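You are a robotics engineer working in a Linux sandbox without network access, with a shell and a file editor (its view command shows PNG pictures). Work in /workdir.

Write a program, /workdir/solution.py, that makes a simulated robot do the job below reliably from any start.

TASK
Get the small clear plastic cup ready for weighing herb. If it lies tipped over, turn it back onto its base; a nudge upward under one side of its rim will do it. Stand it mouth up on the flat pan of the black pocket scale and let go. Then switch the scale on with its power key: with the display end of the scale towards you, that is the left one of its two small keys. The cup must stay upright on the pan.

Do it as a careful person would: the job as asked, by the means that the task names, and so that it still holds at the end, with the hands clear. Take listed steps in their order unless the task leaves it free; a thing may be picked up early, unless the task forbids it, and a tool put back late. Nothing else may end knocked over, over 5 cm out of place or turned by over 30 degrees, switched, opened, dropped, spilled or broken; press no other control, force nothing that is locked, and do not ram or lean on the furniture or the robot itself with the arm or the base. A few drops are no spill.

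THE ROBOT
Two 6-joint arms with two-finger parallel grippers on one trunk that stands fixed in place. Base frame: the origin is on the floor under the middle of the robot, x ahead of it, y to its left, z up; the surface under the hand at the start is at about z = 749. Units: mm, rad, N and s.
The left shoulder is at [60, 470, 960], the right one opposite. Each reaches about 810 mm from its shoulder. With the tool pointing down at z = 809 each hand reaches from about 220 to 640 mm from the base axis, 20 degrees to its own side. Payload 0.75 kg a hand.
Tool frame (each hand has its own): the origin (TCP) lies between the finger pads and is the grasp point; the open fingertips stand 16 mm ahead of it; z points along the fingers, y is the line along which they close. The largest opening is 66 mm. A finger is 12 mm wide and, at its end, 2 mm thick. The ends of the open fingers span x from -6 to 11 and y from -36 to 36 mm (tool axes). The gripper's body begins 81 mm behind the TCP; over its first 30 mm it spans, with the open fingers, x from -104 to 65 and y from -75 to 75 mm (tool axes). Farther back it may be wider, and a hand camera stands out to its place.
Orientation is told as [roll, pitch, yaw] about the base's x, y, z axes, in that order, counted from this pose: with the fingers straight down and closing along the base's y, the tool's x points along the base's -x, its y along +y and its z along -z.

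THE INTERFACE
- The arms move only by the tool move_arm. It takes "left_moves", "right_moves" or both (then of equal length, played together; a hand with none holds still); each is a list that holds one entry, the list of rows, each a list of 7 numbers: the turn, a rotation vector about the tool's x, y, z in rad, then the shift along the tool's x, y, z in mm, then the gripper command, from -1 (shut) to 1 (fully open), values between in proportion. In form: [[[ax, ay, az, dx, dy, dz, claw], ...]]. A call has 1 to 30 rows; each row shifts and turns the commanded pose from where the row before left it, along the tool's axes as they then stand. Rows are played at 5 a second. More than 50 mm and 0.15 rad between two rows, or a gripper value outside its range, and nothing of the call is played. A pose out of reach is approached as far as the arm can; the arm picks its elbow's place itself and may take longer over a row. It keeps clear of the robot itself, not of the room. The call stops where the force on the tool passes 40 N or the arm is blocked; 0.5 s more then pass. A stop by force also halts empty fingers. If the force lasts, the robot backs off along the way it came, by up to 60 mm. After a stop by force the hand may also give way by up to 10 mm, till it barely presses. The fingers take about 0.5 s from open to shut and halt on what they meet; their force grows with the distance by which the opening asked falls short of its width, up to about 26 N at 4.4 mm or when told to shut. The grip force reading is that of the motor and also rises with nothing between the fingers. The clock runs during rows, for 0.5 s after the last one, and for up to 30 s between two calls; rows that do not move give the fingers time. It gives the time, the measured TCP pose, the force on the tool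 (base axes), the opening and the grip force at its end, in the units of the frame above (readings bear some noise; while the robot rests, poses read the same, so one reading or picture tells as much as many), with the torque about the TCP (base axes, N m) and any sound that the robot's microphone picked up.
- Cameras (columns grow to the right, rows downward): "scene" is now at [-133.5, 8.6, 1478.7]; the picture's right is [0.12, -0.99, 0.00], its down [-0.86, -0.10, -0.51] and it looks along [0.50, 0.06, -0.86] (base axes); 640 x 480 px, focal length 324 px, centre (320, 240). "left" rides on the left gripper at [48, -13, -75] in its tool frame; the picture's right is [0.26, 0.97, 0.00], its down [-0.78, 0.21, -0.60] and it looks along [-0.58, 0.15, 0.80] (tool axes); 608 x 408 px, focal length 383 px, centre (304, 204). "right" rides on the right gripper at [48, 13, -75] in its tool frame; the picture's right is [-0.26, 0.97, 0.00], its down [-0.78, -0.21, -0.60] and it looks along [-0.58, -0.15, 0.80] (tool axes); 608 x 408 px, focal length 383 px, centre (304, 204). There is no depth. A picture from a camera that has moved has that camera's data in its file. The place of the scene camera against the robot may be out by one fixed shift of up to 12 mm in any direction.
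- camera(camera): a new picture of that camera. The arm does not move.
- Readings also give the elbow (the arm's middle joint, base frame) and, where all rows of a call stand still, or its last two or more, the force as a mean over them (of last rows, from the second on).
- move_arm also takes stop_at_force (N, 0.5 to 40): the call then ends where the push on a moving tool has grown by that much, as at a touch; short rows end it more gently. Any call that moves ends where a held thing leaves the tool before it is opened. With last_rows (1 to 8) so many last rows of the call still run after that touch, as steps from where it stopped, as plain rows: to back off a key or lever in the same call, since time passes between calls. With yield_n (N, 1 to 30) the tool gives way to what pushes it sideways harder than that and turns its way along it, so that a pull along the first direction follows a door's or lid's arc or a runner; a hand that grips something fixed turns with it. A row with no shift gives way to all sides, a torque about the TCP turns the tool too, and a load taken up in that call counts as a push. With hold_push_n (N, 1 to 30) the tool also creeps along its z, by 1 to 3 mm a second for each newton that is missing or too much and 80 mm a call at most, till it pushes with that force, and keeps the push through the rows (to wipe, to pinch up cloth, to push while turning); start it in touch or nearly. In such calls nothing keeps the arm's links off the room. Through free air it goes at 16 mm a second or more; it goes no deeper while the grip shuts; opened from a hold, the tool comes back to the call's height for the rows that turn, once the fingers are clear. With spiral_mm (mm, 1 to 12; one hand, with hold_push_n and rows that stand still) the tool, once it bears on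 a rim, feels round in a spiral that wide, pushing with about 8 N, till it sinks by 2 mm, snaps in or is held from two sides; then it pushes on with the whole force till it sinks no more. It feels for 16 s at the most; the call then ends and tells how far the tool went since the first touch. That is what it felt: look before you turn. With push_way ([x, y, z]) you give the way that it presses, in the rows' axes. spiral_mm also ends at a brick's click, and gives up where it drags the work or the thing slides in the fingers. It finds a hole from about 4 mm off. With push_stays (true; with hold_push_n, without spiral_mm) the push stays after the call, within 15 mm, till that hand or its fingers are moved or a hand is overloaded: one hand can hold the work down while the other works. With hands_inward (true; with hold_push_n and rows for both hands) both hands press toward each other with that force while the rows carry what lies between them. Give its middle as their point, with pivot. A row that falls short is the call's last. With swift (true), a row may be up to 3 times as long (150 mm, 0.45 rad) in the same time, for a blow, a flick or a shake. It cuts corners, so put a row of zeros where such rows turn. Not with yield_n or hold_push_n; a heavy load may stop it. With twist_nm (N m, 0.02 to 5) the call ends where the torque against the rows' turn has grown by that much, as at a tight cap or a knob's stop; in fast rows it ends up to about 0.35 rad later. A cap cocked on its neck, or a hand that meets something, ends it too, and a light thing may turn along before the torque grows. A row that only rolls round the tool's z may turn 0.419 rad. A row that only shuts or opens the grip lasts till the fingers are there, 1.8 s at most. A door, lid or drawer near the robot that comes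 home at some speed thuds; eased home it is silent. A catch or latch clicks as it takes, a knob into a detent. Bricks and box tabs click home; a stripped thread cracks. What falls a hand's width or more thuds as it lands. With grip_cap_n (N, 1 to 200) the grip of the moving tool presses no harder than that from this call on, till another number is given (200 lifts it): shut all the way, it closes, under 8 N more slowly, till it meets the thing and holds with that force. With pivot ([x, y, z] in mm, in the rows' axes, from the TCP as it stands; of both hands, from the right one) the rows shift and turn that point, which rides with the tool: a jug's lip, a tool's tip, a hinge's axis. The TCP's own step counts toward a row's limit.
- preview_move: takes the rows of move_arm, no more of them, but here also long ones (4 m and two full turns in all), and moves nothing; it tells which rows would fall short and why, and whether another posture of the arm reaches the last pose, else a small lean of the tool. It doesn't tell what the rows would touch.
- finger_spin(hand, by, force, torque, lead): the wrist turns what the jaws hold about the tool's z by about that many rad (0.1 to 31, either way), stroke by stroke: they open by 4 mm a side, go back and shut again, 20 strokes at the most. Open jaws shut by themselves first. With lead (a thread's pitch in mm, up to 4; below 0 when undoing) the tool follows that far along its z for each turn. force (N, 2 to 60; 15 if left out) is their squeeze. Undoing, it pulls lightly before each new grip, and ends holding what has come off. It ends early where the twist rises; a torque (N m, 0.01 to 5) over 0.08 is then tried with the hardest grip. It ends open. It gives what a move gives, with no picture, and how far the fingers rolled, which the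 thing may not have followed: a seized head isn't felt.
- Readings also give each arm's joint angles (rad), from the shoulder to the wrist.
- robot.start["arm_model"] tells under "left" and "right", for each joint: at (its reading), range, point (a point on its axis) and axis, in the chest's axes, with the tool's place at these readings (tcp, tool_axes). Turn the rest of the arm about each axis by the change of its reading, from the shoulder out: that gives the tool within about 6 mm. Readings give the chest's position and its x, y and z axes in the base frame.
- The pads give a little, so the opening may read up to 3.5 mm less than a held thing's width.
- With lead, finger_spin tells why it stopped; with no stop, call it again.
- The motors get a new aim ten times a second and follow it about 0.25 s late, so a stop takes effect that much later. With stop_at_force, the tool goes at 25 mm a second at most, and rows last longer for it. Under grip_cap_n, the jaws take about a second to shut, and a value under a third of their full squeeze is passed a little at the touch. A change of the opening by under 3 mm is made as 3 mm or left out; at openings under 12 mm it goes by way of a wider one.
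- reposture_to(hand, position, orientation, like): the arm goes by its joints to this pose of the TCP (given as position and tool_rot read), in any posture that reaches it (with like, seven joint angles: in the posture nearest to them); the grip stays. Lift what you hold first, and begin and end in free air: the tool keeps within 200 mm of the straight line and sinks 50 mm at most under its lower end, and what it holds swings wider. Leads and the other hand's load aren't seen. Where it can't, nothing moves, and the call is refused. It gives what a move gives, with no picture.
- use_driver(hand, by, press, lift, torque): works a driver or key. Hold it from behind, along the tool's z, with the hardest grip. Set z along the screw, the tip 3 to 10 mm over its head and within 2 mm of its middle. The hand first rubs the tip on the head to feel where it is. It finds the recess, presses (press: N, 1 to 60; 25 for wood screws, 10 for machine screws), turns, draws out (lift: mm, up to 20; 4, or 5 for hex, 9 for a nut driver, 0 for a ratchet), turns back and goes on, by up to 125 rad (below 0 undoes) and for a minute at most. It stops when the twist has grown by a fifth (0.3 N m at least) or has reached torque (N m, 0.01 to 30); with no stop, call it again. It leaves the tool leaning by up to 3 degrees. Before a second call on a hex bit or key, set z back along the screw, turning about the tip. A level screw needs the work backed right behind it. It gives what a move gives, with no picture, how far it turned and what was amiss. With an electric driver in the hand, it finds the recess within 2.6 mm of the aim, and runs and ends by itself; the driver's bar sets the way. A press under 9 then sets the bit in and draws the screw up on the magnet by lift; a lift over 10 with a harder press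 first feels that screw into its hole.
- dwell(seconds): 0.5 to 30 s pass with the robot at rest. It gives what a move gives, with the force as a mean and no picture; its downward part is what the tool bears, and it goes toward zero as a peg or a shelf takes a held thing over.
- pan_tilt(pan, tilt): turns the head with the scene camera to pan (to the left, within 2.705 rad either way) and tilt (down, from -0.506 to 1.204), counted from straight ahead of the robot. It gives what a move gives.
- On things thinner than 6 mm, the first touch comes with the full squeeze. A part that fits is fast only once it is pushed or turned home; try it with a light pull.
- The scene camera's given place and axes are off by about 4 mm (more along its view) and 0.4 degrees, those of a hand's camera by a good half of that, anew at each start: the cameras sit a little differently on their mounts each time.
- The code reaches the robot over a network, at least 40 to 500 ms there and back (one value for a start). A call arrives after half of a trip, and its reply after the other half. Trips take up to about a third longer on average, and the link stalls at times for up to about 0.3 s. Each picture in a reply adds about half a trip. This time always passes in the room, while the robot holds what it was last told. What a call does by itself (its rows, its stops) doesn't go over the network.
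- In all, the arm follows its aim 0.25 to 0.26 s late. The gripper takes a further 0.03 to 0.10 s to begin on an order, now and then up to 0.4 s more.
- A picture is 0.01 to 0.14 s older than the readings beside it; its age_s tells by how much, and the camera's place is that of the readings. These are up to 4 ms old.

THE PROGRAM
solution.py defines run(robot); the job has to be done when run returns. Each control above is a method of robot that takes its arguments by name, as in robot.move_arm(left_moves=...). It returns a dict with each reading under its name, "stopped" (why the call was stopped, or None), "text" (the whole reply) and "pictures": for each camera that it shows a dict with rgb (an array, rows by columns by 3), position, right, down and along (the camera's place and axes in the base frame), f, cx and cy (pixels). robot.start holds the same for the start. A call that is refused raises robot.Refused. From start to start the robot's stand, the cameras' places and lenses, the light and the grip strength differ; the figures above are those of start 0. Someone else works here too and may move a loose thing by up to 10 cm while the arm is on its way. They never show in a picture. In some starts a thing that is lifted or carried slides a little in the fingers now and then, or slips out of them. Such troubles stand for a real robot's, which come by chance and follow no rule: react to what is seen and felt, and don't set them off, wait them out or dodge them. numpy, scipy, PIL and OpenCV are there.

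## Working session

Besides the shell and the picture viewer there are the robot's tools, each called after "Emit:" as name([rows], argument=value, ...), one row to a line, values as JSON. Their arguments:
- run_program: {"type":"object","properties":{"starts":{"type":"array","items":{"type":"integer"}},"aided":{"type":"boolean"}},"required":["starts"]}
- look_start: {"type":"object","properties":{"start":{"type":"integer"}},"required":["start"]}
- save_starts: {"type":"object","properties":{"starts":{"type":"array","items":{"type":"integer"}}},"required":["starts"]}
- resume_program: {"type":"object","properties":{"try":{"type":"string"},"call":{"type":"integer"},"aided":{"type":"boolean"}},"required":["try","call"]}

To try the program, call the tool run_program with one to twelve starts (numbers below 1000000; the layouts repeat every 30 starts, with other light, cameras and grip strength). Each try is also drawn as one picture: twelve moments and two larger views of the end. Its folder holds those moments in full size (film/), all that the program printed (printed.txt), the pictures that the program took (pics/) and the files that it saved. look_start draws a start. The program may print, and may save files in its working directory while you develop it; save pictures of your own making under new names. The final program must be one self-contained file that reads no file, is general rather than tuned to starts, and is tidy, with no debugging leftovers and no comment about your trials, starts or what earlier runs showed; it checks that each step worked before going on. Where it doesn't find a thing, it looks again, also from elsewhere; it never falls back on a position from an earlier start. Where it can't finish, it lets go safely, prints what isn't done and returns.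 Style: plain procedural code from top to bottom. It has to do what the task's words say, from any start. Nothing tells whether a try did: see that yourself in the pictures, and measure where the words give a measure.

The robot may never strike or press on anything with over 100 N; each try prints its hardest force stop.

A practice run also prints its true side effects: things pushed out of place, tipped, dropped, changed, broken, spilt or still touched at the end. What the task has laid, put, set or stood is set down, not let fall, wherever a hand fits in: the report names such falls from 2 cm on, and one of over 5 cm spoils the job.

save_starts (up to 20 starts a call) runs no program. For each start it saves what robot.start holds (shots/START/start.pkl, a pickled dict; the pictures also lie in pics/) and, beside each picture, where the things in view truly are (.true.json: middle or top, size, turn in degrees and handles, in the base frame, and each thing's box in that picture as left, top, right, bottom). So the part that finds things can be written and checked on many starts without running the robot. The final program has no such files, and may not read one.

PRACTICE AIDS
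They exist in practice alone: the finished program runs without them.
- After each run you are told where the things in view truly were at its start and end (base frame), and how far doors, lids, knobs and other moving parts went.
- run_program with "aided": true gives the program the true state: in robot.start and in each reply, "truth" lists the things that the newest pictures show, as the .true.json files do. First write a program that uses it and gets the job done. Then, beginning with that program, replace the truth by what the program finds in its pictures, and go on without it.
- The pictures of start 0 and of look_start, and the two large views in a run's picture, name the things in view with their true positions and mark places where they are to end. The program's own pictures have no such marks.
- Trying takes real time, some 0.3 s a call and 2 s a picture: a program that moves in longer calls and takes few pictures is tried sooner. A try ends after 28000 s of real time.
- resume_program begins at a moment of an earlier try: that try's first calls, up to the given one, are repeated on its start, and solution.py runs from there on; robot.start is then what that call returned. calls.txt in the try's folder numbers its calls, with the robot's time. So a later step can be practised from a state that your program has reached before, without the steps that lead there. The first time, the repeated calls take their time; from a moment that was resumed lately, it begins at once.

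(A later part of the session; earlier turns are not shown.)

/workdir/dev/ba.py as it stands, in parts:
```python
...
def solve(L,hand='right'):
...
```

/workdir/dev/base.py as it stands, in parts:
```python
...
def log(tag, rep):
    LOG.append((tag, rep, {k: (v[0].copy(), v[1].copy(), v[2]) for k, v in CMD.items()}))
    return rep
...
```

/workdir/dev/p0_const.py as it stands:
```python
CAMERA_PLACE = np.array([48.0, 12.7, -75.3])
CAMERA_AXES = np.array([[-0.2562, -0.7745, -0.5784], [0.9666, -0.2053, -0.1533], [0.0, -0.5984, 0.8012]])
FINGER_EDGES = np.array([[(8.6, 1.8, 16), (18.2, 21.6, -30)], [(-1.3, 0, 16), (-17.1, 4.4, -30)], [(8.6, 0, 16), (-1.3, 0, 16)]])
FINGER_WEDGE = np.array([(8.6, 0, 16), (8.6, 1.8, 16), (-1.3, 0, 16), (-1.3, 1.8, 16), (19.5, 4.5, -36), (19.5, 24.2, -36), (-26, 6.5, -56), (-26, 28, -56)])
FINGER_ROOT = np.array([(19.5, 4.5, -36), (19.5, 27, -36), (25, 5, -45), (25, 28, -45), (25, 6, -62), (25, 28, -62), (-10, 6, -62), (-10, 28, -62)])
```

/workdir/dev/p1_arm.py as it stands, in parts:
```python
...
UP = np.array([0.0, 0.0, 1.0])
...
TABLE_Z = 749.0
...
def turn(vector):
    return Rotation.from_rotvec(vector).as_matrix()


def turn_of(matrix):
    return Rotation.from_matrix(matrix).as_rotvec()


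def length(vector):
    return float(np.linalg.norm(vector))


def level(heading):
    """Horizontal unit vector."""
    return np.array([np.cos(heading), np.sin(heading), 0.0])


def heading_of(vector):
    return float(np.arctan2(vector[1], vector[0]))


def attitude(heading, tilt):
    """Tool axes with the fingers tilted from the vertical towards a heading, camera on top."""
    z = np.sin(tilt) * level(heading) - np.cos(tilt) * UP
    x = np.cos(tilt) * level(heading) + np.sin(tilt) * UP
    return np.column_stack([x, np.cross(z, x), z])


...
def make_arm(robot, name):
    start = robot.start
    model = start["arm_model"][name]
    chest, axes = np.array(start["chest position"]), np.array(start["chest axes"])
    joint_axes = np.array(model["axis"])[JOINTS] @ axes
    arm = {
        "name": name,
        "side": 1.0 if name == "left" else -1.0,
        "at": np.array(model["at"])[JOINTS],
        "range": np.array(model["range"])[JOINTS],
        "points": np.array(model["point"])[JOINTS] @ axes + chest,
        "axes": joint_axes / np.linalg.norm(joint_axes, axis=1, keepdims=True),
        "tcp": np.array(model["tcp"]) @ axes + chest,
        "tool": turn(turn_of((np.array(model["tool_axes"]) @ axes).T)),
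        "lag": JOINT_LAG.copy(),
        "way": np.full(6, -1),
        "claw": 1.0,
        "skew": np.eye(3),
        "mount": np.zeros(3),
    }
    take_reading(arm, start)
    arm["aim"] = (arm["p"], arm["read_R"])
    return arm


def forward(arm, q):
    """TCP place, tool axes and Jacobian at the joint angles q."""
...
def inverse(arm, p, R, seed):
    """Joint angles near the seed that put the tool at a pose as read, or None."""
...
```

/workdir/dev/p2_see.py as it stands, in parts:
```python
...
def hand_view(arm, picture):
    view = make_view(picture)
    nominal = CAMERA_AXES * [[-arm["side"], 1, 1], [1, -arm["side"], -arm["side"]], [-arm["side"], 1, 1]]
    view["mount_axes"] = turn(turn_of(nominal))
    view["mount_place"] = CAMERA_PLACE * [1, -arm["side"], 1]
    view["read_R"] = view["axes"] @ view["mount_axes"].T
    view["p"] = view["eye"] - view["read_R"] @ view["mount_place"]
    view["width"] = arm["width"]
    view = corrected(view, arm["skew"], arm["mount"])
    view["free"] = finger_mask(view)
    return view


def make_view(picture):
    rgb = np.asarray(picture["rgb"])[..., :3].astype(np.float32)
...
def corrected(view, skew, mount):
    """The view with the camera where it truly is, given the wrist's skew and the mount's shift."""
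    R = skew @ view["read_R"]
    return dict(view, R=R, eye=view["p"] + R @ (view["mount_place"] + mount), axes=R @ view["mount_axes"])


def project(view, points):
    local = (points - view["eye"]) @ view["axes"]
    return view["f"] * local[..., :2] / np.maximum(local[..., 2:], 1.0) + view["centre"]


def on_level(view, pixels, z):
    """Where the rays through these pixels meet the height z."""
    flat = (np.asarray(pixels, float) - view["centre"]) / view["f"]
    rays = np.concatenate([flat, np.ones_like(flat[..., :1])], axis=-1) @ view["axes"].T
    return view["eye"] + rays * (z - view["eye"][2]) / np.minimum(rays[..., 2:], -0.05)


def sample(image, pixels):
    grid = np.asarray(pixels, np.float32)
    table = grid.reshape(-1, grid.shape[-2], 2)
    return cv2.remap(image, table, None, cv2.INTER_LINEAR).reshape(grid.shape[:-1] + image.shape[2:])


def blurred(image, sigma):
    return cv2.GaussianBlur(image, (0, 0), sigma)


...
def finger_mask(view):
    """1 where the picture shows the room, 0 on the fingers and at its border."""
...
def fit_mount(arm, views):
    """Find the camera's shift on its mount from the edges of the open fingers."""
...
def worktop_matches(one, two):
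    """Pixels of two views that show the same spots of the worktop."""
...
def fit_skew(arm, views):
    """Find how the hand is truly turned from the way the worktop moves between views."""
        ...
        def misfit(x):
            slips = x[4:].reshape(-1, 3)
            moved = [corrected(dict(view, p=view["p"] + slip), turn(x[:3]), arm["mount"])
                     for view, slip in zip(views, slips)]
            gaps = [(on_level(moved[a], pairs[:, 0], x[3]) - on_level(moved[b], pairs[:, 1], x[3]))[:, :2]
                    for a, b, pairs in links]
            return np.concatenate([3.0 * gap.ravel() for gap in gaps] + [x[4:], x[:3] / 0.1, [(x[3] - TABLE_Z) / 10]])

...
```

View /tmp/a.png

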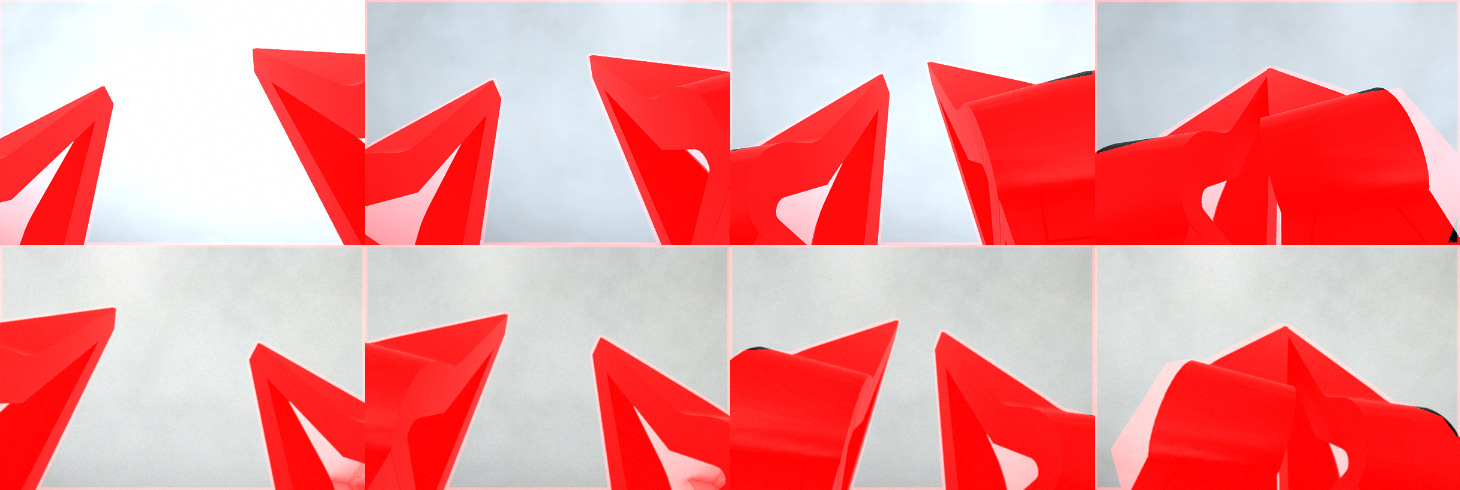

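```bash
cd /workdir; python3 - <<'E'
s=open('dev/p2_see.py').read()
s=s.replace('''            gaps = [(on_level(moved[a], pairs[:, 0], x[3]) - on_level(moved[b], pairs[:, 1], x[3]))[:, :2]
                    for a, b, pairs in links]
            return np.concatenate([3.0 * gap.ravel() for gap in gaps] + [x[4:], x[:3] / 0.1, [(x[3] - TABLE_Z) / 10]])''','''            gaps = [(project(moved[b], on_level(moved[a], pairs[:, 0], x[3])) - pairs[:, 1]).ravel()
                    for a, b, pairs in links]
            return np.concatenate(gaps + [x[4:] / 2.0, x[:3] / 0.1, [(x[3] - TABLE_Z) / 10.0]])''')
s=s.replace('''    nominal = CAMERA_AXES * [[-arm["side"], 1, 1], [1, -arm["side"], -arm["side"]], [-arm["side"], 1, 1]]
    view["mount_axes"] = turn(turn_of(nominal))
    view["mount_place"] = CAMERA_PLACE * [1, -arm["side"], 1]
''','''    view["mount_place"], view["mount_axes"] = arm["camera"]
''')
open('dev/p2_see.py','w').write(s)
s=open('dev/p1_arm.py').read()
s=s.replace('''    arm["aim"] = (arm["p"], arm["read_R"])
    return arm
''','''    arm["aim"] = (arm["p"], arm["read_R"])
    view = make_view(start["pictures"][name])
    arm["camera"] = (arm["read_R"].T @ (view["eye"] - arm["p"]), turn(turn_of(arm["read_R"].T @ view["axes"])))
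    return arm
''')
open('dev/p1_arm.py','w').write(s)
s=open('dev/p0_const.py').read().split('\n')[2:]
s='\n'.join(s).replace('(25, 5, -45), (25, 28, -45), (25, 6, -62), (25, 28, -62)','(26.5, 5, -45), (26.5, 28, -45), (26.5, 6, -62), (26.5, 28, -62)')
s+='''CUP_BASE_R, CUP_RIM_R, CUP_HEIGHT = 14.8, 21.0, 35.0
CUP_SLANT = np.arctan2(CUP_RIM_R - CUP_BASE_R, CUP_HEIGHT)
KEY_Z, PAN_Z = 13.0, 14.0
KEY_OFFSET, PAN_OFFSET = 18.3, 36.5
'''
open('dev/p0_const.py','w').write(s)
E
cat > dev/p3_things.py <<'E'

# ---------------------------------------------------------------- the cup

def worktop_level(view):
    return float(np.percentile(view["grey"][view["free"] > 0], 30))


def cup_rings(cup):
    """Points round the cup's base and round its rim."""
    axis = cup["axis"]
    across = np.cross(axis, [1.0, 0.0, 0.0] if abs(axis[0]) < 0.7 else [0.0, 1.0, 0.0])
    across /= length(across)
    angles = np.linspace(0.0, 2 * np.pi, 40, endpoint=False)
    ring = np.outer(np.cos(angles), across) + np.outer(np.sin(angles), np.cross(axis, across))
    half = axis * CUP_HEIGHT / 2
    return np.vstack([cup["centre"] - half + CUP_BASE_R * ring, cup["centre"] + half + CUP_RIM_R * ring])


def cup_outline(view, cup):
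    """Evenly spread points of the cup's silhouette, with their outward normals in the picture."""
    rings = cup_rings(cup)
    pixels = project(view, rings)
    order = cv2.convexHull(pixels.astype(np.float32), returnPoints=False)[:, 0]
    order = np.r_[order, order[0]]
    run = np.r_[0.0, np.cumsum(np.linalg.norm(np.diff(pixels[order], axis=0), axis=1))]
    marks = np.linspace(0.0, run[-1], 72, endpoint=False)
    points = np.column_stack([np.interp(marks, run, rings[order, k]) for k in range(3)])
    shown = project(view, points)
    along = np.roll(shown, -1, axis=0) - np.roll(shown, 1, axis=0)
    normals = along[:, ::-1] * [1.0, -1.0] / (np.linalg.norm(along, axis=1, keepdims=True) + 1e-9)
    return points, normals * np.sign(np.sum(normals * (shown - shown.mean(axis=0))))


def bright_edges(view, pixels, normals, reach):
    """How far along each normal the picture falls from bright to dark, and whether it does."""
    steps = np.linspace(-reach, reach, 41)
    lines = pixels[:, None] + steps[:, None] * normals[:, None]
    profile, free = sample(view["smooth"], lines), sample(view["free"], lines) > 0.99
    fall = np.maximum(profile[:, :-1] - profile[:, 1:], 0.0) * (free[:, :-1] & free[:, 1:])
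    darker = np.minimum.accumulate(np.where(free, profile, 255.0)[:, ::-1], axis=1)[:, ::-1]
    fall *= darker[:, 1:] < view["dark"]
    peak = fall.argmax(axis=1)[:, None]
    near = np.abs(np.arange(40) - peak) * (reach / 20.0) <= max(2.0, reach / 20.0)
    weight = np.maximum(fall - 0.3 * fall.max(axis=1, keepdims=True), 0.0) * near
    offset = (weight * (steps[:-1] + reach / 40.0)).sum(axis=1) / (weight.sum(axis=1) + 1e-9)
    return offset, (fall * near).sum(axis=1) > 0.25 * view["dark"]


def fit_cup(view, cup, sway, reaches):
    """Move a guessed cup until its silhouette lies on the picture's edges, and rate the match."""
    guess = cup
    spin = np.zeros(3)
    for reach in reaches:
        points, normals = cup_outline(view, cup)
        pixels = project(view, points)
        size = view["f"] / length(cup["centre"] - view["eye"])
        offset, found = bright_edges(view, pixels, normals, max(reach * size, 2.5))
        if found.sum() < 12:
            return dict(cup, match=0.0, shown=0.0)
        arms = points - cup["centre"]
        moves = [np.eye(3)[k] + 0 * arms for k in range(3)] + [np.cross(np.eye(3)[k], arms) / 20.0 for k in range(3)]
        slopes = np.column_stack([((project(view, points + 0.1 * move) - pixels) * normals).sum(axis=1) * 10
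                                  for move in moves]) / size
        stiffness = np.array([1e-3, 1e-3, 0.02, *(0.05 / np.array(sway))])
        pull = np.r_[guess["centre"] - cup["centre"], -20.0 * spin]
        step = np.zeros(6)
        for _ in range(4):
            miss = offset / size - slopes @ step
            weight = found / (1.0 + (miss / (0.25 * reach)) ** 2)
            step = np.linalg.solve(slopes.T @ (weight[:, None] * slopes) + np.diag(stiffness ** 2),
                                   slopes.T @ (weight * offset / size) + stiffness ** 2 * pull)
        spin += step[3:] / 20.0
        cup = dict(cup, centre=cup["centre"] + step[:3], axis=turn(step[3:] / 20.0) @ cup["axis"])
    shown = sample(view["free"], pixels) > 0.99
    snug = found & (np.abs(offset - size * slopes @ step) < max(0.5 * size, 0.8))
    inner = project(view, cup["centre"] + np.multiply.outer([0.3, 0.6, 0.85], points - cup["centre"]))
    filled = sample(view["smooth"], inner)[sample(view["free"], inner) > 0.99] > 0.9 * view["dark"]
    match = (snug & shown).sum() / max(shown.sum(), 24) * (filled.mean() if filled.size else 0.0)
    return dict(cup, match=float(match), shown=float(shown.mean()))


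def resting_cups(spot, table):
    """The ways in which a cup can rest at a spot."""
    centre = np.array([spot[0], spot[1], table + CUP_HEIGHT / 2])
    cups = [{"centre": centre, "axis": UP, "rests": "upright"}, {"centre": centre, "axis": -UP, "rests": "inverted"}]
    for heading in np.arange(8) * np.pi / 4:
        axis = np.cos(CUP_SLANT) * level(heading) + np.sin(CUP_SLANT) * UP
        cups.append({"centre": centre, "axis": axis, "rests": "lying"})
    return cups


def pale_spots(view, table):
    """Middles of the pale patches that are about as wide as the cup."""
    pale = (view["smooth"] > view["dark"]) & (np.ptp(view["rgb"], axis=2) < 0.3 * view["grey"]) & (view["free"] > 0)
    depth = blurred(cv2.distanceTransform(pale.astype(np.uint8), cv2.DIST_L2, 5), 1.0)
    spots = []
    for row, col in zip(*np.nonzero((depth >= cv2.dilate(depth, np.ones((9, 9), np.uint8))) & (depth > 2.0))):
        spot = on_level(view, [col, row], table + CUP_HEIGHT / 2)
        radius = depth[row, col] * ((spot - view["eye"]) @ view["axes"][:, 2]) / view["f"]
        if 9.0 < radius < 32.0 and all(length(spot - other) > 14.0 for other in spots):
            spots.append(spot)
    return spots


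def find_cup(view, table, near, radius):
    """The cup resting within radius of a place, or None."""
    fits = []
    for spot in sorted(pale_spots(view, table), key=lambda spot: length(spot - near))[:5]:
        if length((spot - near)[:2]) < radius:
            for guess in resting_cups(spot, table):
                sway = (0.02, 0.02, 3.0 if guess["rests"] == "lying" else 0.02)
                cup = fit_cup(view, guess, sway, (12, 9, 6, 4, 3, 2, 1.5))
                rise = cup["centre"][2] - guess["centre"][2]
                cup["rating"] = cup["match"] - (max(abs(rise - PAN_Z / 2) - PAN_Z / 2, 0.0) / 30.0) ** 2
                fits.append(cup)
    best = max(fits, key=lambda cup: cup["rating"], default=None)
    return best if best and best["rating"] > 0.6 and best["shown"] > 0.4 else None


# ---------------------------------------------------------------- the scale

def scale_points(scale, along, across, rise=0.0):
    """Points given from the display's middle: towards the pan, and towards the power key."""
    along, across = np.broadcast_arrays(along, across)
    ahead = level(scale["heading"])
    return scale["display"] + rise * UP + along[..., None] * ahead + across[..., None] * np.cross(UP, ahead)


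def displays(view, table):
    """Bright oblongs of the display's size on a dark ground, as rough scale poses."""
    found = []
    for share in (0.25, 0.6):
        bright = view["smooth"] > view["dark"] + share * (np.percentile(view["smooth"], 99.95) - view["dark"])
        for contour in cv2.findContours(bright.astype(np.uint8), cv2.RETR_LIST, cv2.CHAIN_APPROX_NONE)[0]:
            if len(contour) < 20:
                continue
            ground = on_level(view, contour[:, 0], table + KEY_Z)[:, :2].astype(np.float32)
            middle, (a, b), angle = cv2.minAreaRect(ground)
            heading = np.radians(angle + (90.0 if a > b else 0.0))
            if 21 < max(a, b) < 36 and 9 < min(a, b) < 19.5 and cv2.contourArea(ground) > 0.8 * a * b:
                found.append({"display": np.array([*middle, table + KEY_Z]), "heading": heading})
    return found


def key_label(view, scale, across):
    """Pixel, strength and elongation of the white print on a key, sought round its place."""
    along_grid, across_grid = np.meshgrid(np.arange(-6, 6.1, 0.25), np.arange(-8, 8.1, 0.25), indexing="ij")
    pixels = project(view, scale_points(scale, along_grid, across + across_grid))
    patch = blurred(sample(view["grey"], pixels), 1.0)
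    ink = cv2.morphologyEx(patch, cv2.MORPH_TOPHAT, np.ones((25, 1), np.uint8))
    inside = (np.abs(along_grid) < 2.6) & (np.abs(across_grid) < 4.0)
    body = blurred(ink, 4.0)
    row, col = np.unravel_index(np.argmax(body * inside), ink.shape)
    spot = np.array([along_grid[row, col], across_grid[row, col]])
    for _ in range(4):
        window = (np.abs(along_grid - spot[0]) < 2.2) & (np.abs(across_grid - spot[1]) < 2.7)
        weight = np.maximum(ink - 0.3 * ink[window].max(), 0.0) * window + 1e-9
        spot = np.array([np.average(along_grid, weights=weight), np.average(across_grid, weights=weight)])
    spread = np.average((across_grid - spot[1]) ** 2 - (along_grid - spot[0]) ** 2, weights=weight)
    clear = sample(view["free"], pixels)[window].min() > 0.99
    strength = body[row, col] / np.median(patch[window]) if clear else 0.0
    return project(view, scale_points(scale, spot[0], across + spot[1])), strength, spread


def find_scale(view, table):
    """The scale's pose from its display and the two key labels ('ON' is the wide one), or None."""
    for scale in displays(view, table):
        for _ in range(2):
            labels = [key_label(view, scale, side * KEY_OFFSET) for side in (1, -1)]
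            (power, _, wide), (tare, _, narrow) = sorted(labels, key=lambda label: -label[2])
            ends = on_level(view, [power, tare], scale["display"][2])
            ends = view["eye"] + (ends - view["eye"]) * 2 * KEY_OFFSET / max(length(ends[0] - ends[1]), 1.0)
            rough, scale = scale, {"display": ends.mean(axis=0), "heading": heading_of(ends[0] - ends[1]) - np.pi / 2}
        scale["dbg"] = (np.round([l[1] for l in labels], 2), round(wide, 2), round(narrow, 2))
        if min(label[1] for label in labels) > 0.06 and wide - narrow > 0.3 and abs(scale["display"][2] - table - KEY_Z) < 20:
            return scale
    return None

E
python3 - <<'E'
s=open('/workdir/dev/p2_see.py').read()
s=s.replace('''    view["free"] = finger_mask(view)
    return view
''','''    view["free"] = finger_mask(view)
    view["smooth"] = blurred(view["grey"], 0.8)
    view["dark"] = 1.6 * worktop_level(view) + 12.0
    return view
''')
open('/workdir/dev/p2_see.py','w').write(s)
E
cat > /tmp/t.py <<'E'
import pickle,sys,time,types
exec(''.join(open(f'dev/{f}.py').read() for f in ('p1_arm','p0_const','p2_see','p3_things')))
np.set_printoptions(suppress=True,precision=1,linewidth=200)
for st in range(4):
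    L=pickle.load(open(f'runs/004_start{st}/log.pkl','rb'));B=pickle.load(open(f'runs/004_start{st}/ba.pkl','rb'))
    tr={t['name']:np.array(t['centre']) for t in L[0][1]['truth'] if 'centre' in t}
    arm=make_arm(types.SimpleNamespace(start=L[0][1]),'right')
    fit_mount(arm,[hand_view(arm,b[2]) for b in B[:3]])
    for ids in ((0,1,3),(1,2,3),(3,4,5),(0,1,2)):
        arm['skew']=np.eye(3);t=time.time()
        r=fit_skew(arm,[hand_view(arm,B[i][2]) for i in ids]);print('  ',ids,r,np.degrees(turn_of(arm['skew'])),round(arm.get('table'),1),round(time.time()-t,1))
    for b in B:
        v=hand_view(arm,b[2]);t=time.time();c=find_cup(v,arm['table'],tr['weighing cup'],200);s=find_scale(v,arm['table'])
        print(b[0],c and (c['rests'],c['centre']-tr['weighing cup'],round(np.degrees(heading_of(c['axis']))),round(c['match'],2),round(c['shown'],2)),s and (s['display']-tr['pocket scale']-[-24,0,6],round(np.degrees(s['heading']),1),(s['dbg'][0]*100),float(s['dbg'][1]),float(s['dbg'][2])),round(time.time()-t,1))
np.set_printoptions(precision=2)
arm=make_arm(types.SimpleNamespace(start=L[0][1]),'right')
for p,a in (((463,90,780),(70,35)),((463,90,780),(62,35)),((463,50,770),(90,35)),((463,85,790),(90,35)),((463,85,790),(80,40))):
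    print(p,a,inverse(arm,np.array(p,float),attitude(*np.radians(a)),[.9,.8,1.2,.5,.5,2.2]))
E
python3 /tmp/t.py
```

```text
   (0, 1, 3) (np.int64(268), 344) [-0.3  3.9 -6.3] 749.8 0.4
   (1, 2, 3) (np.int64(143), 209) [ 4.3  6.3 -5.5] 749.9 0.3
   (3, 4, 5) (np.int64(123), 162) [ 1.   6.6 -3.2] 750.4 0.3
   (0, 1, 2) (np.int64(205), 265) [ 6.   4.8 -5.5] 748.5 0.3
v0 ('lying', array([-12.5,  11.7,  -0.4]), -82, 0.97, 1.0) (array([-14.2,  12.4,  -7.3]), np.float64(0.7), array([30., 28.], dtype=float32), 1.27, -0.4) 0.1
v1 ('lying', array([-11. ,  11. ,  -3.2]), -82, 1.0, 1.0) (array([-13.8,  11.1, -11.7]), np.float64(0.1), array([31., 27.], dtype=float32), 1.27, -0.47) 0.1
v2 None (array([-13.1,  12.2,  -6.7]), np.float64(1.1), array([30., 32.], dtype=float32), 1.4, -0.5) 0.0
v3 ('lying', array([-12.7,  10.9,   1.3]), -81, 1.0, 1.0) (array([-14. ,  12.1,  -7.4]), np.float64(1.3), array([31., 28.], dtype=float32), 1.21, -0.49) 0.1
v4 ('lying', array([-14. ,  11.1,   6.2]), -80, 1.0, 0.61) (array([-13.6,  12.7,  -1.3]), np.float64(2.6), array([28., 26.], dtype=float32), 1.0, -0.51) 0.1
v5 None (array([-13.4,  12.4,  -5.7]), np.float64(1.9), array([31., 30.], dtype=float32), 1.18, -0.54) 0.1
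v6 None (array([-13.2,  12.7,  -3. ]), np.float64(2.5), array([30., 27.], dtype=float32), 1.25, -0.54) 0.1
w0 None (array([-13.3,   9.5,  -3.9]), np.float64(2.5), array([30., 29.], dtype=float32), 1.23, -0.51) 0.0
w1 None (array([-6.9,  6.2, -4.3]), np.float64(1.1), array([29., 27.], dtype=float32), 1.26, -0.56) 0.0
w2 None (array([-8.4,  3.7, -7.3]), np.float64(1.0), array([30., 29.], dtype=float32), 1.18, -0.46) 0.0
w3 ('lying', array([-12. ,   9.5,  -3.1]), -82, 1.0, 1.0) (array([-14. ,   8.8, -12.8]), np.float64(0.9), array([31., 30.], dtype=float32), 1.15, -0.54) 0.1
w4 ('lying', array([-11.2,   8.6,  -7. ]), -82, 0.92, 1.0) None 0.1
   (0, 1, 3) (np.int64(360), 408) [-1.4 -1.6  2.5] 751.2 0.3
   (1, 2, 3) (np.int64(189), 213) [-3.2 -3.2  2.3] 751.6 0.3
   (3, 4, 5) (np.int64(116), 132) [-2.1 -0.8  2.9] 751.8 0.3
   (0, 1, 2) (np.int64(277), 305) [-4.4 -2.3  2. ] 752.7 0.3
v0 ('lying', array([ 6.3, -5.6,  1.3]), -83, 1.0, 0.79) (array([ 4.9, -6.6,  1. ]), np.float64(-0.2), array([40., 37.], dtype=float32), 1.13, -0.55) 0.1
v1 ('lying', array([ 4.6, -5.5,  3.2]), -83, 1.0, 1.0) (array([ 3.8, -7.1,  3.9]), np.float64(-0.0), array([35., 34.], dtype=float32), 1.07, -0.6) 0.1
v2 None (array([ 5.8, -5.7,  3.1]), np.float64(-0.4), array([35., 37.], dtype=float32), 1.16, -0.54) 0.0
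v3 ('lying', array([ 6.3, -4.5,  2.3]), -84, 0.98, 0.75) (array([ 4.4, -5.5,  3. ]), np.float64(-0.6), array([29., 25.], dtype=float32), 1.02, -0.53) 0.1
v4 None (array([ 4.5, -4.1,  1.3]), np.float64(-1.2), array([29., 27.], dtype=float32), 1.16, -0.53) 0.0
v5 None (array([ 4.7, -3.9,  3.5]), np.float64(-1.0), array([34., 35.], dtype=float32), 1.23, -0.53) 0.0
v6 None (array([ 5. , -4.1,  2.9]), np.float64(-1.1), array([28., 34.], dtype=float32), 1.25, -0.56) 0.0
w0 None (array([ 4.4, -3.3,  3.4]), np.float64(-1.0), array([33., 32.], dtype=float32), 1.15, -0.54) 0.0
w1 None (array([ 2.6, -2.3,  1.6]), np.float64(-0.9), array([29., 33.], dtype=float32), 1.21, -0.56) 0.0
w2 None (array([ 2.2, -2. ,  3.2]), np.float64(-0.3), array([31., 30.], dtype=float32), 1.11, -0.48) 0.0
w3 ('lying', array([ 4.5, -3.2,  2.8]), -83, 1.0, 1.0) (array([ 3.5, -4.2,  6.8]), np.float64(-0.5), array([33., 32.], dtype=float32), 1.2, -0.51) 0.1
w4 ('lying', array([ 3.7, -2.7,  6. ]), -83, 0.97, 1.0) None 0.1
   (0, 1, 3) (np.int64(346), 380) [0.5 4.  0.1] 746.0 0.3
   (1, 2, 3) (np.int64(229), 242) [1.5 4.4 1.6] 747.6 0.3
   (3, 4, 5) (np.int64(145), 168) [ 2.1  4.9 -0.6] 748.2 0.3
   (0, 1, 2) (np.int64(304), 327) [2.1 3.9 2. ] 746.9 0.3
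v0 ('lying', array([-11.1,   7.7,   3.3]), -80, 1.0, 0.67) (array([-7. ,  7.1, -2.7]), np.float64(3.4), array([37., 37.], dtype=float32), 1.29, -0.51) 0.1
v1 ('lying', array([-10.1,  10.6,   2.7]), -80, 1.0, 1.0) (array([-5.9,  8.9, -3.5]), np.float64(3.0), array([31., 33.], dtype=float32), 1.49, -0.6) 0.1
v2 None (array([-6. ,  6.8, -3.1]), np.float64(3.3), array([35., 38.], dtype=float32), 1.18, -0.52) 0.0
v3 ('lying', array([-10.6,   6.3,   2.8]), -80, 1.0, 0.86) (array([-6.5,  5.3, -2.8]), np.float64(3.3), array([33., 33.], dtype=float32), 1.26, -0.57) 0.1
v4 ('lying', array([-12.3,   2.7,   1.6]), -79, 1.0, 0.44) (array([-8.2,  2.4, -2.3]), np.float64(3.4), array([31., 30.], dtype=float32), 1.2, -0.54) 0.1
v5 None (array([-6.5,  4. , -3.3]), np.float64(3.5), array([36., 33.], dtype=float32), 1.14, -0.53) 0.0
v6 None (array([-7. ,  2.6, -2.6]), np.float64(3.5), array([32., 31.], dtype=float32), 1.23, -0.56) 0.0
w0 None (array([-7.4,  2.5, -4.9]), np.float64(3.4), array([33., 32.], dtype=float32), 1.32, -0.61) 0.0
w1 None (array([-5.2,  8. ,  1.1]), np.float64(4.4), array([32., 29.], dtype=float32), 1.22, -0.54) 0.0
w2 None (array([-4.6,  5.9, -3.9]), np.float64(3.7), array([33., 34.], dtype=float32), 1.29, -0.54) 0.0
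w3 ('lying', array([-9.2,  8.1,  1.6]), -79, 1.0, 1.0) (array([-5.1,  5.9, -5.2]), np.float64(3.3), array([35., 35.], dtype=float32), 1.2, -0.57) 0.1
w4 ('lying', array([-7.5,  9.8,  0.5]), -79, 0.94, 1.0) None 0.1
   (0, 1, 3) (np.int64(316), 360) [ 0.8  1.6 -4. ] 751.8 0.3
   (1, 2, 3) (np.int64(178), 205) [ 3.   2.7 -3.6] 750.6 0.3
   (3, 4, 5) (np.int64(93), 124) [ 1.4  3.9 -1.2] 752.6 0.3
   (0, 1, 2) (np.int64(253), 290) [ 3.3  1.5 -4.7] 749.6 0.3
v0 ('lying', array([-4.1,  5.8, -3.6]), -83, 1.0, 1.0) (array([-7. ,  4.6, -8.3]), np.float64(-0.5), array([34., 36.], dtype=float32), 1.08, -0.63) 0.1
v1 ('lying', array([-3.5,  3.7, -5.6]), -83, 1.0, 1.0) (array([-6.7,  1.8, -9. ]), np.float64(-0.8), array([35., 34.], dtype=float32), 1.33, -0.61) 0.1
v2 None (array([-5.4,  4.5, -6.4]), np.float64(-0.0), array([36., 38.], dtype=float32), 1.17, -0.45) 0.0
v3 ('lying', array([-4.4,  6. , -1.7]), -83, 0.99, 1.0) (array([-6.8,  4.8, -6.3]), np.float64(-0.1), array([32., 31.], dtype=float32), 1.27, -0.58) 0.1
v4 None (array([-6. ,  6.7, -2.1]), np.float64(0.5), array([30., 27.], dtype=float32), 1.25, -0.58) 0.1
v5 None (array([-5.5,  5.3, -4. ]), np.float64(0.3), array([32., 30.], dtype=float32), 1.33, -0.57) 0.0
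v6 None (array([-5.6,  6.4, -2.7]), np.float64(0.5), array([31., 27.], dtype=float32), 1.25, -0.58) 0.0
w0 None (array([-6.2,  4.4, -3.1]), np.float64(0.3), array([31., 28.], dtype=float32), 1.2, -0.58) 0.0
w1 None (array([-2.5,  0.5, -4.7]), np.float64(-0.5), array([30., 26.], dtype=float32), 1.28, -0.62) 0.0
w2 None (array([-3.3, -1.2, -4.6]), np.float64(-0.6), array([33., 32.], dtype=float32), 1.18, -0.59) 0.0
w3 ('lying', array([-4. ,  4.1, -3.8]), -83, 1.0, 1.0) (array([-6.7,  1.9, -8.3]), np.float64(-0.3), array([34., 33.], dtype=float32), 1.21, -0.58) 0.1
w4 ('lying', array([-3.6,  2.7, -5.3]), -83, 0.99, 1.0) None 0.1
(463, 90, 780) (70, 35) [0.89 1.12 0.77 0.3  0.69 2.64]
(463, 90, 780) (62, 35) [0.92 1.1  0.82 0.16 0.63 2.88]
(463, 50, 770) (90, 35) [0.79 1.09 0.86 0.59 0.82 2.03]
(463, 85, 790) (90, 35) [0.83 1.22 0.54 0.49 0.97 2.21]
(463, 85, 790) (80, 40) [0.84 1.08 0.85 0.57 0.67 2.23]
```

```bash
cd /workdir; cat > dev/load.py <<'E'
import pickle,sys,time,types,glob
exec(''.join(open(f'/workdir/dev/{f}.py').read() for f in ('p1_arm','p0_const','p2_see','p3_things')))
np.set_printoptions(suppress=True,precision=1,linewidth=200)
E
cat > /tmp/t.py <<'E'
exec(open('dev/load.py').read())
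OUT=[]
for st in range(4):
    L=pickle.load(open(f'runs/004_start{st}/log.pkl','rb'));B=pickle.load(open(f'runs/004_start{st}/ba.pkl','rb'))
    tr={t['name']:np.array(t['centre']) for t in L[0][1]['truth'] if 'centre' in t}
    arm=make_arm(types.SimpleNamespace(start=L[0][1]),'right')
    fit_mount(arm,[hand_view(arm,b[2]) for b in B[:3]])
    arm['skew']=B[3][4]@make_view(B[3][2])['axes'].T
    V=[hand_view(arm,b[2]) for b in B[:11]];n=len(V)
    links=[(a,b,worktop_matches(V[a],V[b])) for a in range(n) for b in range(a)];links=[l for l in links if len(l[2])>8]
    sc={'display':tr['pocket scale']+[-24,0,6],'heading':0.};keys=scale_points(sc,0.,np.array([18.3,-18.3]))
    lab=[]
    for v in V:
        s=find_scale(v,749);lab.append(project(v,scale_points(s,0.,np.array([18.3,-18.3]))))
    def views(x):return [corrected(dict(v,p=v['p']+x[6*i:6*i+3]),turn(x[6*i+3:6*i+6]/57.3),arm['mount']) for i,v in enumerate(V)]
    def res(x):
        W=views(x);return np.concatenate([(project(W[b],on_level(W[a],p[:,0],749))-p[:,1]).ravel() for a,b,p in links]+[3*(project(w,keys)-l).ravel() for w,l in zip(W,lab)]+[x/50])
    x=np.tile(np.r_[0,0,0,turn_of(arm['skew'])*57.3],n)
    for sc_ in (5,.5):r=least_squares(res,x,loss='cauchy',f_scale=sc_);x=r.x
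    X=x.reshape(-1,6);Q=[inverse(arm,v['p'],v['read_R'],np.array(b[1]['right_joint angles'])[JOINTS]) for v,b in zip(V,B)]
    print(st,'med',np.median(np.abs(r.fun)).round(2),'mean',X.mean(0),'std',X.std(0).round(2).tolist())
    Js=[forward(arm,q) for q in Q]
    def design(kind):
        rows=[]
        for p,R,Jm in Js:
            Jd=Jm*np.r_[[1/57.3]*3,[1]*3][:,None];cols=[]
            if 'j' in kind:cols.append(Jd)
            if 't' in kind:cols.append(np.vstack([R,np.zeros((3,3))]))
            if 'r' in kind:cols.append(np.vstack([np.zeros((3,3)),R]))
            if 'b' in kind:cols.append(np.vstack([np.eye(3),np.zeros((3,3))]))
            if 'w' in kind:cols.append(np.vstack([np.zeros((3,3)),np.eye(3)]))
            rows.append(np.hstack(cols))
        return np.vstack(rows)
    w=np.tile([1,1,1,4,4,4],n)
    for kind in ('j','jb','jt','jtb','jtr','jtbw'):
        A=design(kind);c=np.linalg.lstsq(np.vstack([A*w[:,None],np.eye(A.shape[1])*.1]),np.r_[X.ravel()*w,np.zeros(A.shape[1])],rcond=None)[0]
        e=(X.ravel()-A@c).reshape(-1,6);print('   ',kind.ljust(4),np.sqrt((e**2).mean(0)).round(2).tolist(),c)
    OUT.append((X,Q))
pickle.dump(OUT,open('/tmp/X.pkl','wb'))
E
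time python3 /tmp/t.py
```

```text
0 med 0.45 mean [ 9.2 -3.4  7.8  2.   2.4 -5.7] std [2.41, 3.67, 1.23, 0.34, 0.52, 0.59]
    j    [1.37, 2.76, 1.49, 0.48, 0.38, 0.34] [-1.2 -0.8  0.6  2.8 -1.   2.9]
    jb   [0.97, 1.15, 0.63, 0.38, 0.34, 0.09] [-1.5  2.2 -0.5  4.3 -2.3  0.9 -5.  -2.2 20.1]
    jt   [1.03, 1.71, 0.84, 0.35, 0.33, 0.12] [ -1.4   1.3   0.1   4.   -2.    1.3   7.6  -2.6 -13.9]
    jtb  [0.97, 1.12, 0.5, 0.36, 0.34, 0.1] [-1.6  2.8 -1.2  4.2 -2.1  0.9  1.2  1.6 -5.6 -8.6 -1.4 16.5]
    jtr  [1.03, 1.71, 0.83, 0.35, 0.33, 0.11] [ -1.4   1.4  -0.1   4.2  -1.9   0.6   6.9  -2.2 -14.1  -0.2  -0.1   0.6]
    jtbw [0.9, 0.97, 0.54, 0.35, 0.31, 0.11] [-2.1  3.3 -0.9  4.8 -1.9  1.9  2.1  0.3 -8.1 -8.2  3.1 19.8  0.3 -1.5  1.5]
1 med 0.19 mean [-2.4  1.4 -2.2 -2.1 -1.2  2.4] std [1.16, 0.63, 0.58, 0.26, 0.09, 0.25]
    j    [0.64, 0.84, 0.49, 0.16, 0.1, 0.13] [ 0.7  0.4 -1.  -2.8  1.1 -0.1]
    jb   [0.4, 0.46, 0.56, 0.14, 0.08, 0.03] [ 0.2  0.5 -0.3 -2.2  0.6 -1.1 -1.2  4.5  4.2]
    jt   [0.6, 0.45, 0.51, 0.15, 0.07, 0.06] [ 0.7  0.7 -0.6 -2.5  0.6 -0.5  3.   0.5 -3.1]
    jtb  [0.42, 0.43, 0.52, 0.13, 0.09, 0.04] [ 0.2  0.8 -0.6 -2.3  0.7 -1.1  0.7  0.8 -2.4 -2.8  4.9  2.7]
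    jtr  [0.63, 0.5, 0.48, 0.12, 0.06, 0.03] [ 0.6  0.8 -0.9 -2.2  0.9 -0.3  2.   0.9 -3.5 -0.3 -0.2 -0.3]
    jtbw [0.41, 0.43, 0.54, 0.12, 0.07, 0.04] [ 0.1  0.8 -0.6 -2.   0.8 -0.9  0.7  0.5 -2.6 -2.7  5.5  2.8 -0.1 -0.3  0.3]
2 med 0.25 mean [ 4.6 -4.6  3.3  0.8  2.6 -1.1] std [1.04, 1.07, 1.22, 0.56, 0.21, 0.24]
    j    [0.5, 1.13, 0.54, 0.19, 0.13, 0.11] [-1.7  0.1 -0.7  2.1  2.7 -0.7]
    jb   [0.54, 0.53, 0.3, 0.12, 0.08, 0.02] [-1.6  1.1 -1.   2.7  2.3 -1.4 -0.9 -1.1  6.6]
    jt   [0.52, 0.72, 0.31, 0.11, 0.08, 0.03] [-1.7  1.  -1.   2.6  2.4 -1.3  2.3 -0.8 -5.3]
    jtb  [0.52, 0.54, 0.28, 0.12, 0.09, 0.02] [-1.7  1.3 -1.2  2.7  2.3 -1.4 -0.2  0.1 -1.9 -1.6 -0.2  5.6]
    jtr  [0.47, 0.71, 0.29, 0.11, 0.09, 0.03] [-1.7  0.9 -1.   2.8  2.4 -0.7  1.3 -0.9 -4.4  0.  -0.2 -0.7]
    jtbw [0.52, 0.53, 0.27, 0.12, 0.09, 0.02] [-1.7  1.3 -1.2  2.9  2.4 -1.3 -0.3 -0.1 -2.1 -0.9 -0.6  5.6 -0.1 -0.2  0.1]
3 med 0.29 mean [ 3.3 -1.1  5.7  1.9  0.  -4.2] std [1.27, 2.45, 1.36, 0.33, 0.26, 0.34]
    j    [0.67, 0.8, 1.11, 0.27, 0.14, 0.07] [-0.2 -1.2  1.7  2.3 -2.8  1.6]
    jb   [0.52, 0.62, 0.45, 0.19, 0.13, 0.06] [ -1.    1.2  -1.    2.3  -2.2   0.9 -12.6  -1.8   7.1]
    jt   [0.61, 0.87, 0.91, 0.24, 0.13, 0.07] [-0.5 -0.5  0.9  2.4 -2.6  1.2  0.5 -4.1 -2.6]
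    jtb  [0.51, 0.5, 0.36, 0.17, 0.13, 0.06] [ -1.1   1.6  -1.6   2.3  -2.    0.9   0.8   1.4  -4.  -15.6  -0.7   4.4]
    jtr  [0.59, 0.8, 0.9, 0.22, 0.15, 0.05] [-0.4  0.1  0.5  2.3 -2.2  0.6  1.5 -2.9 -5.7 -0.5  0.3  0.6]
    jtbw [0.49, 0.48, 0.43, 0.15, 0.13, 0.07] [ -1.1   1.8  -1.4   2.4  -1.9   1.2   1.2   1.   -5.1 -13.8   0.    5.7   0.1  -0.6   0.3]
real	0m22.260s
user	0m34.015s
sys	0m0.790s
```

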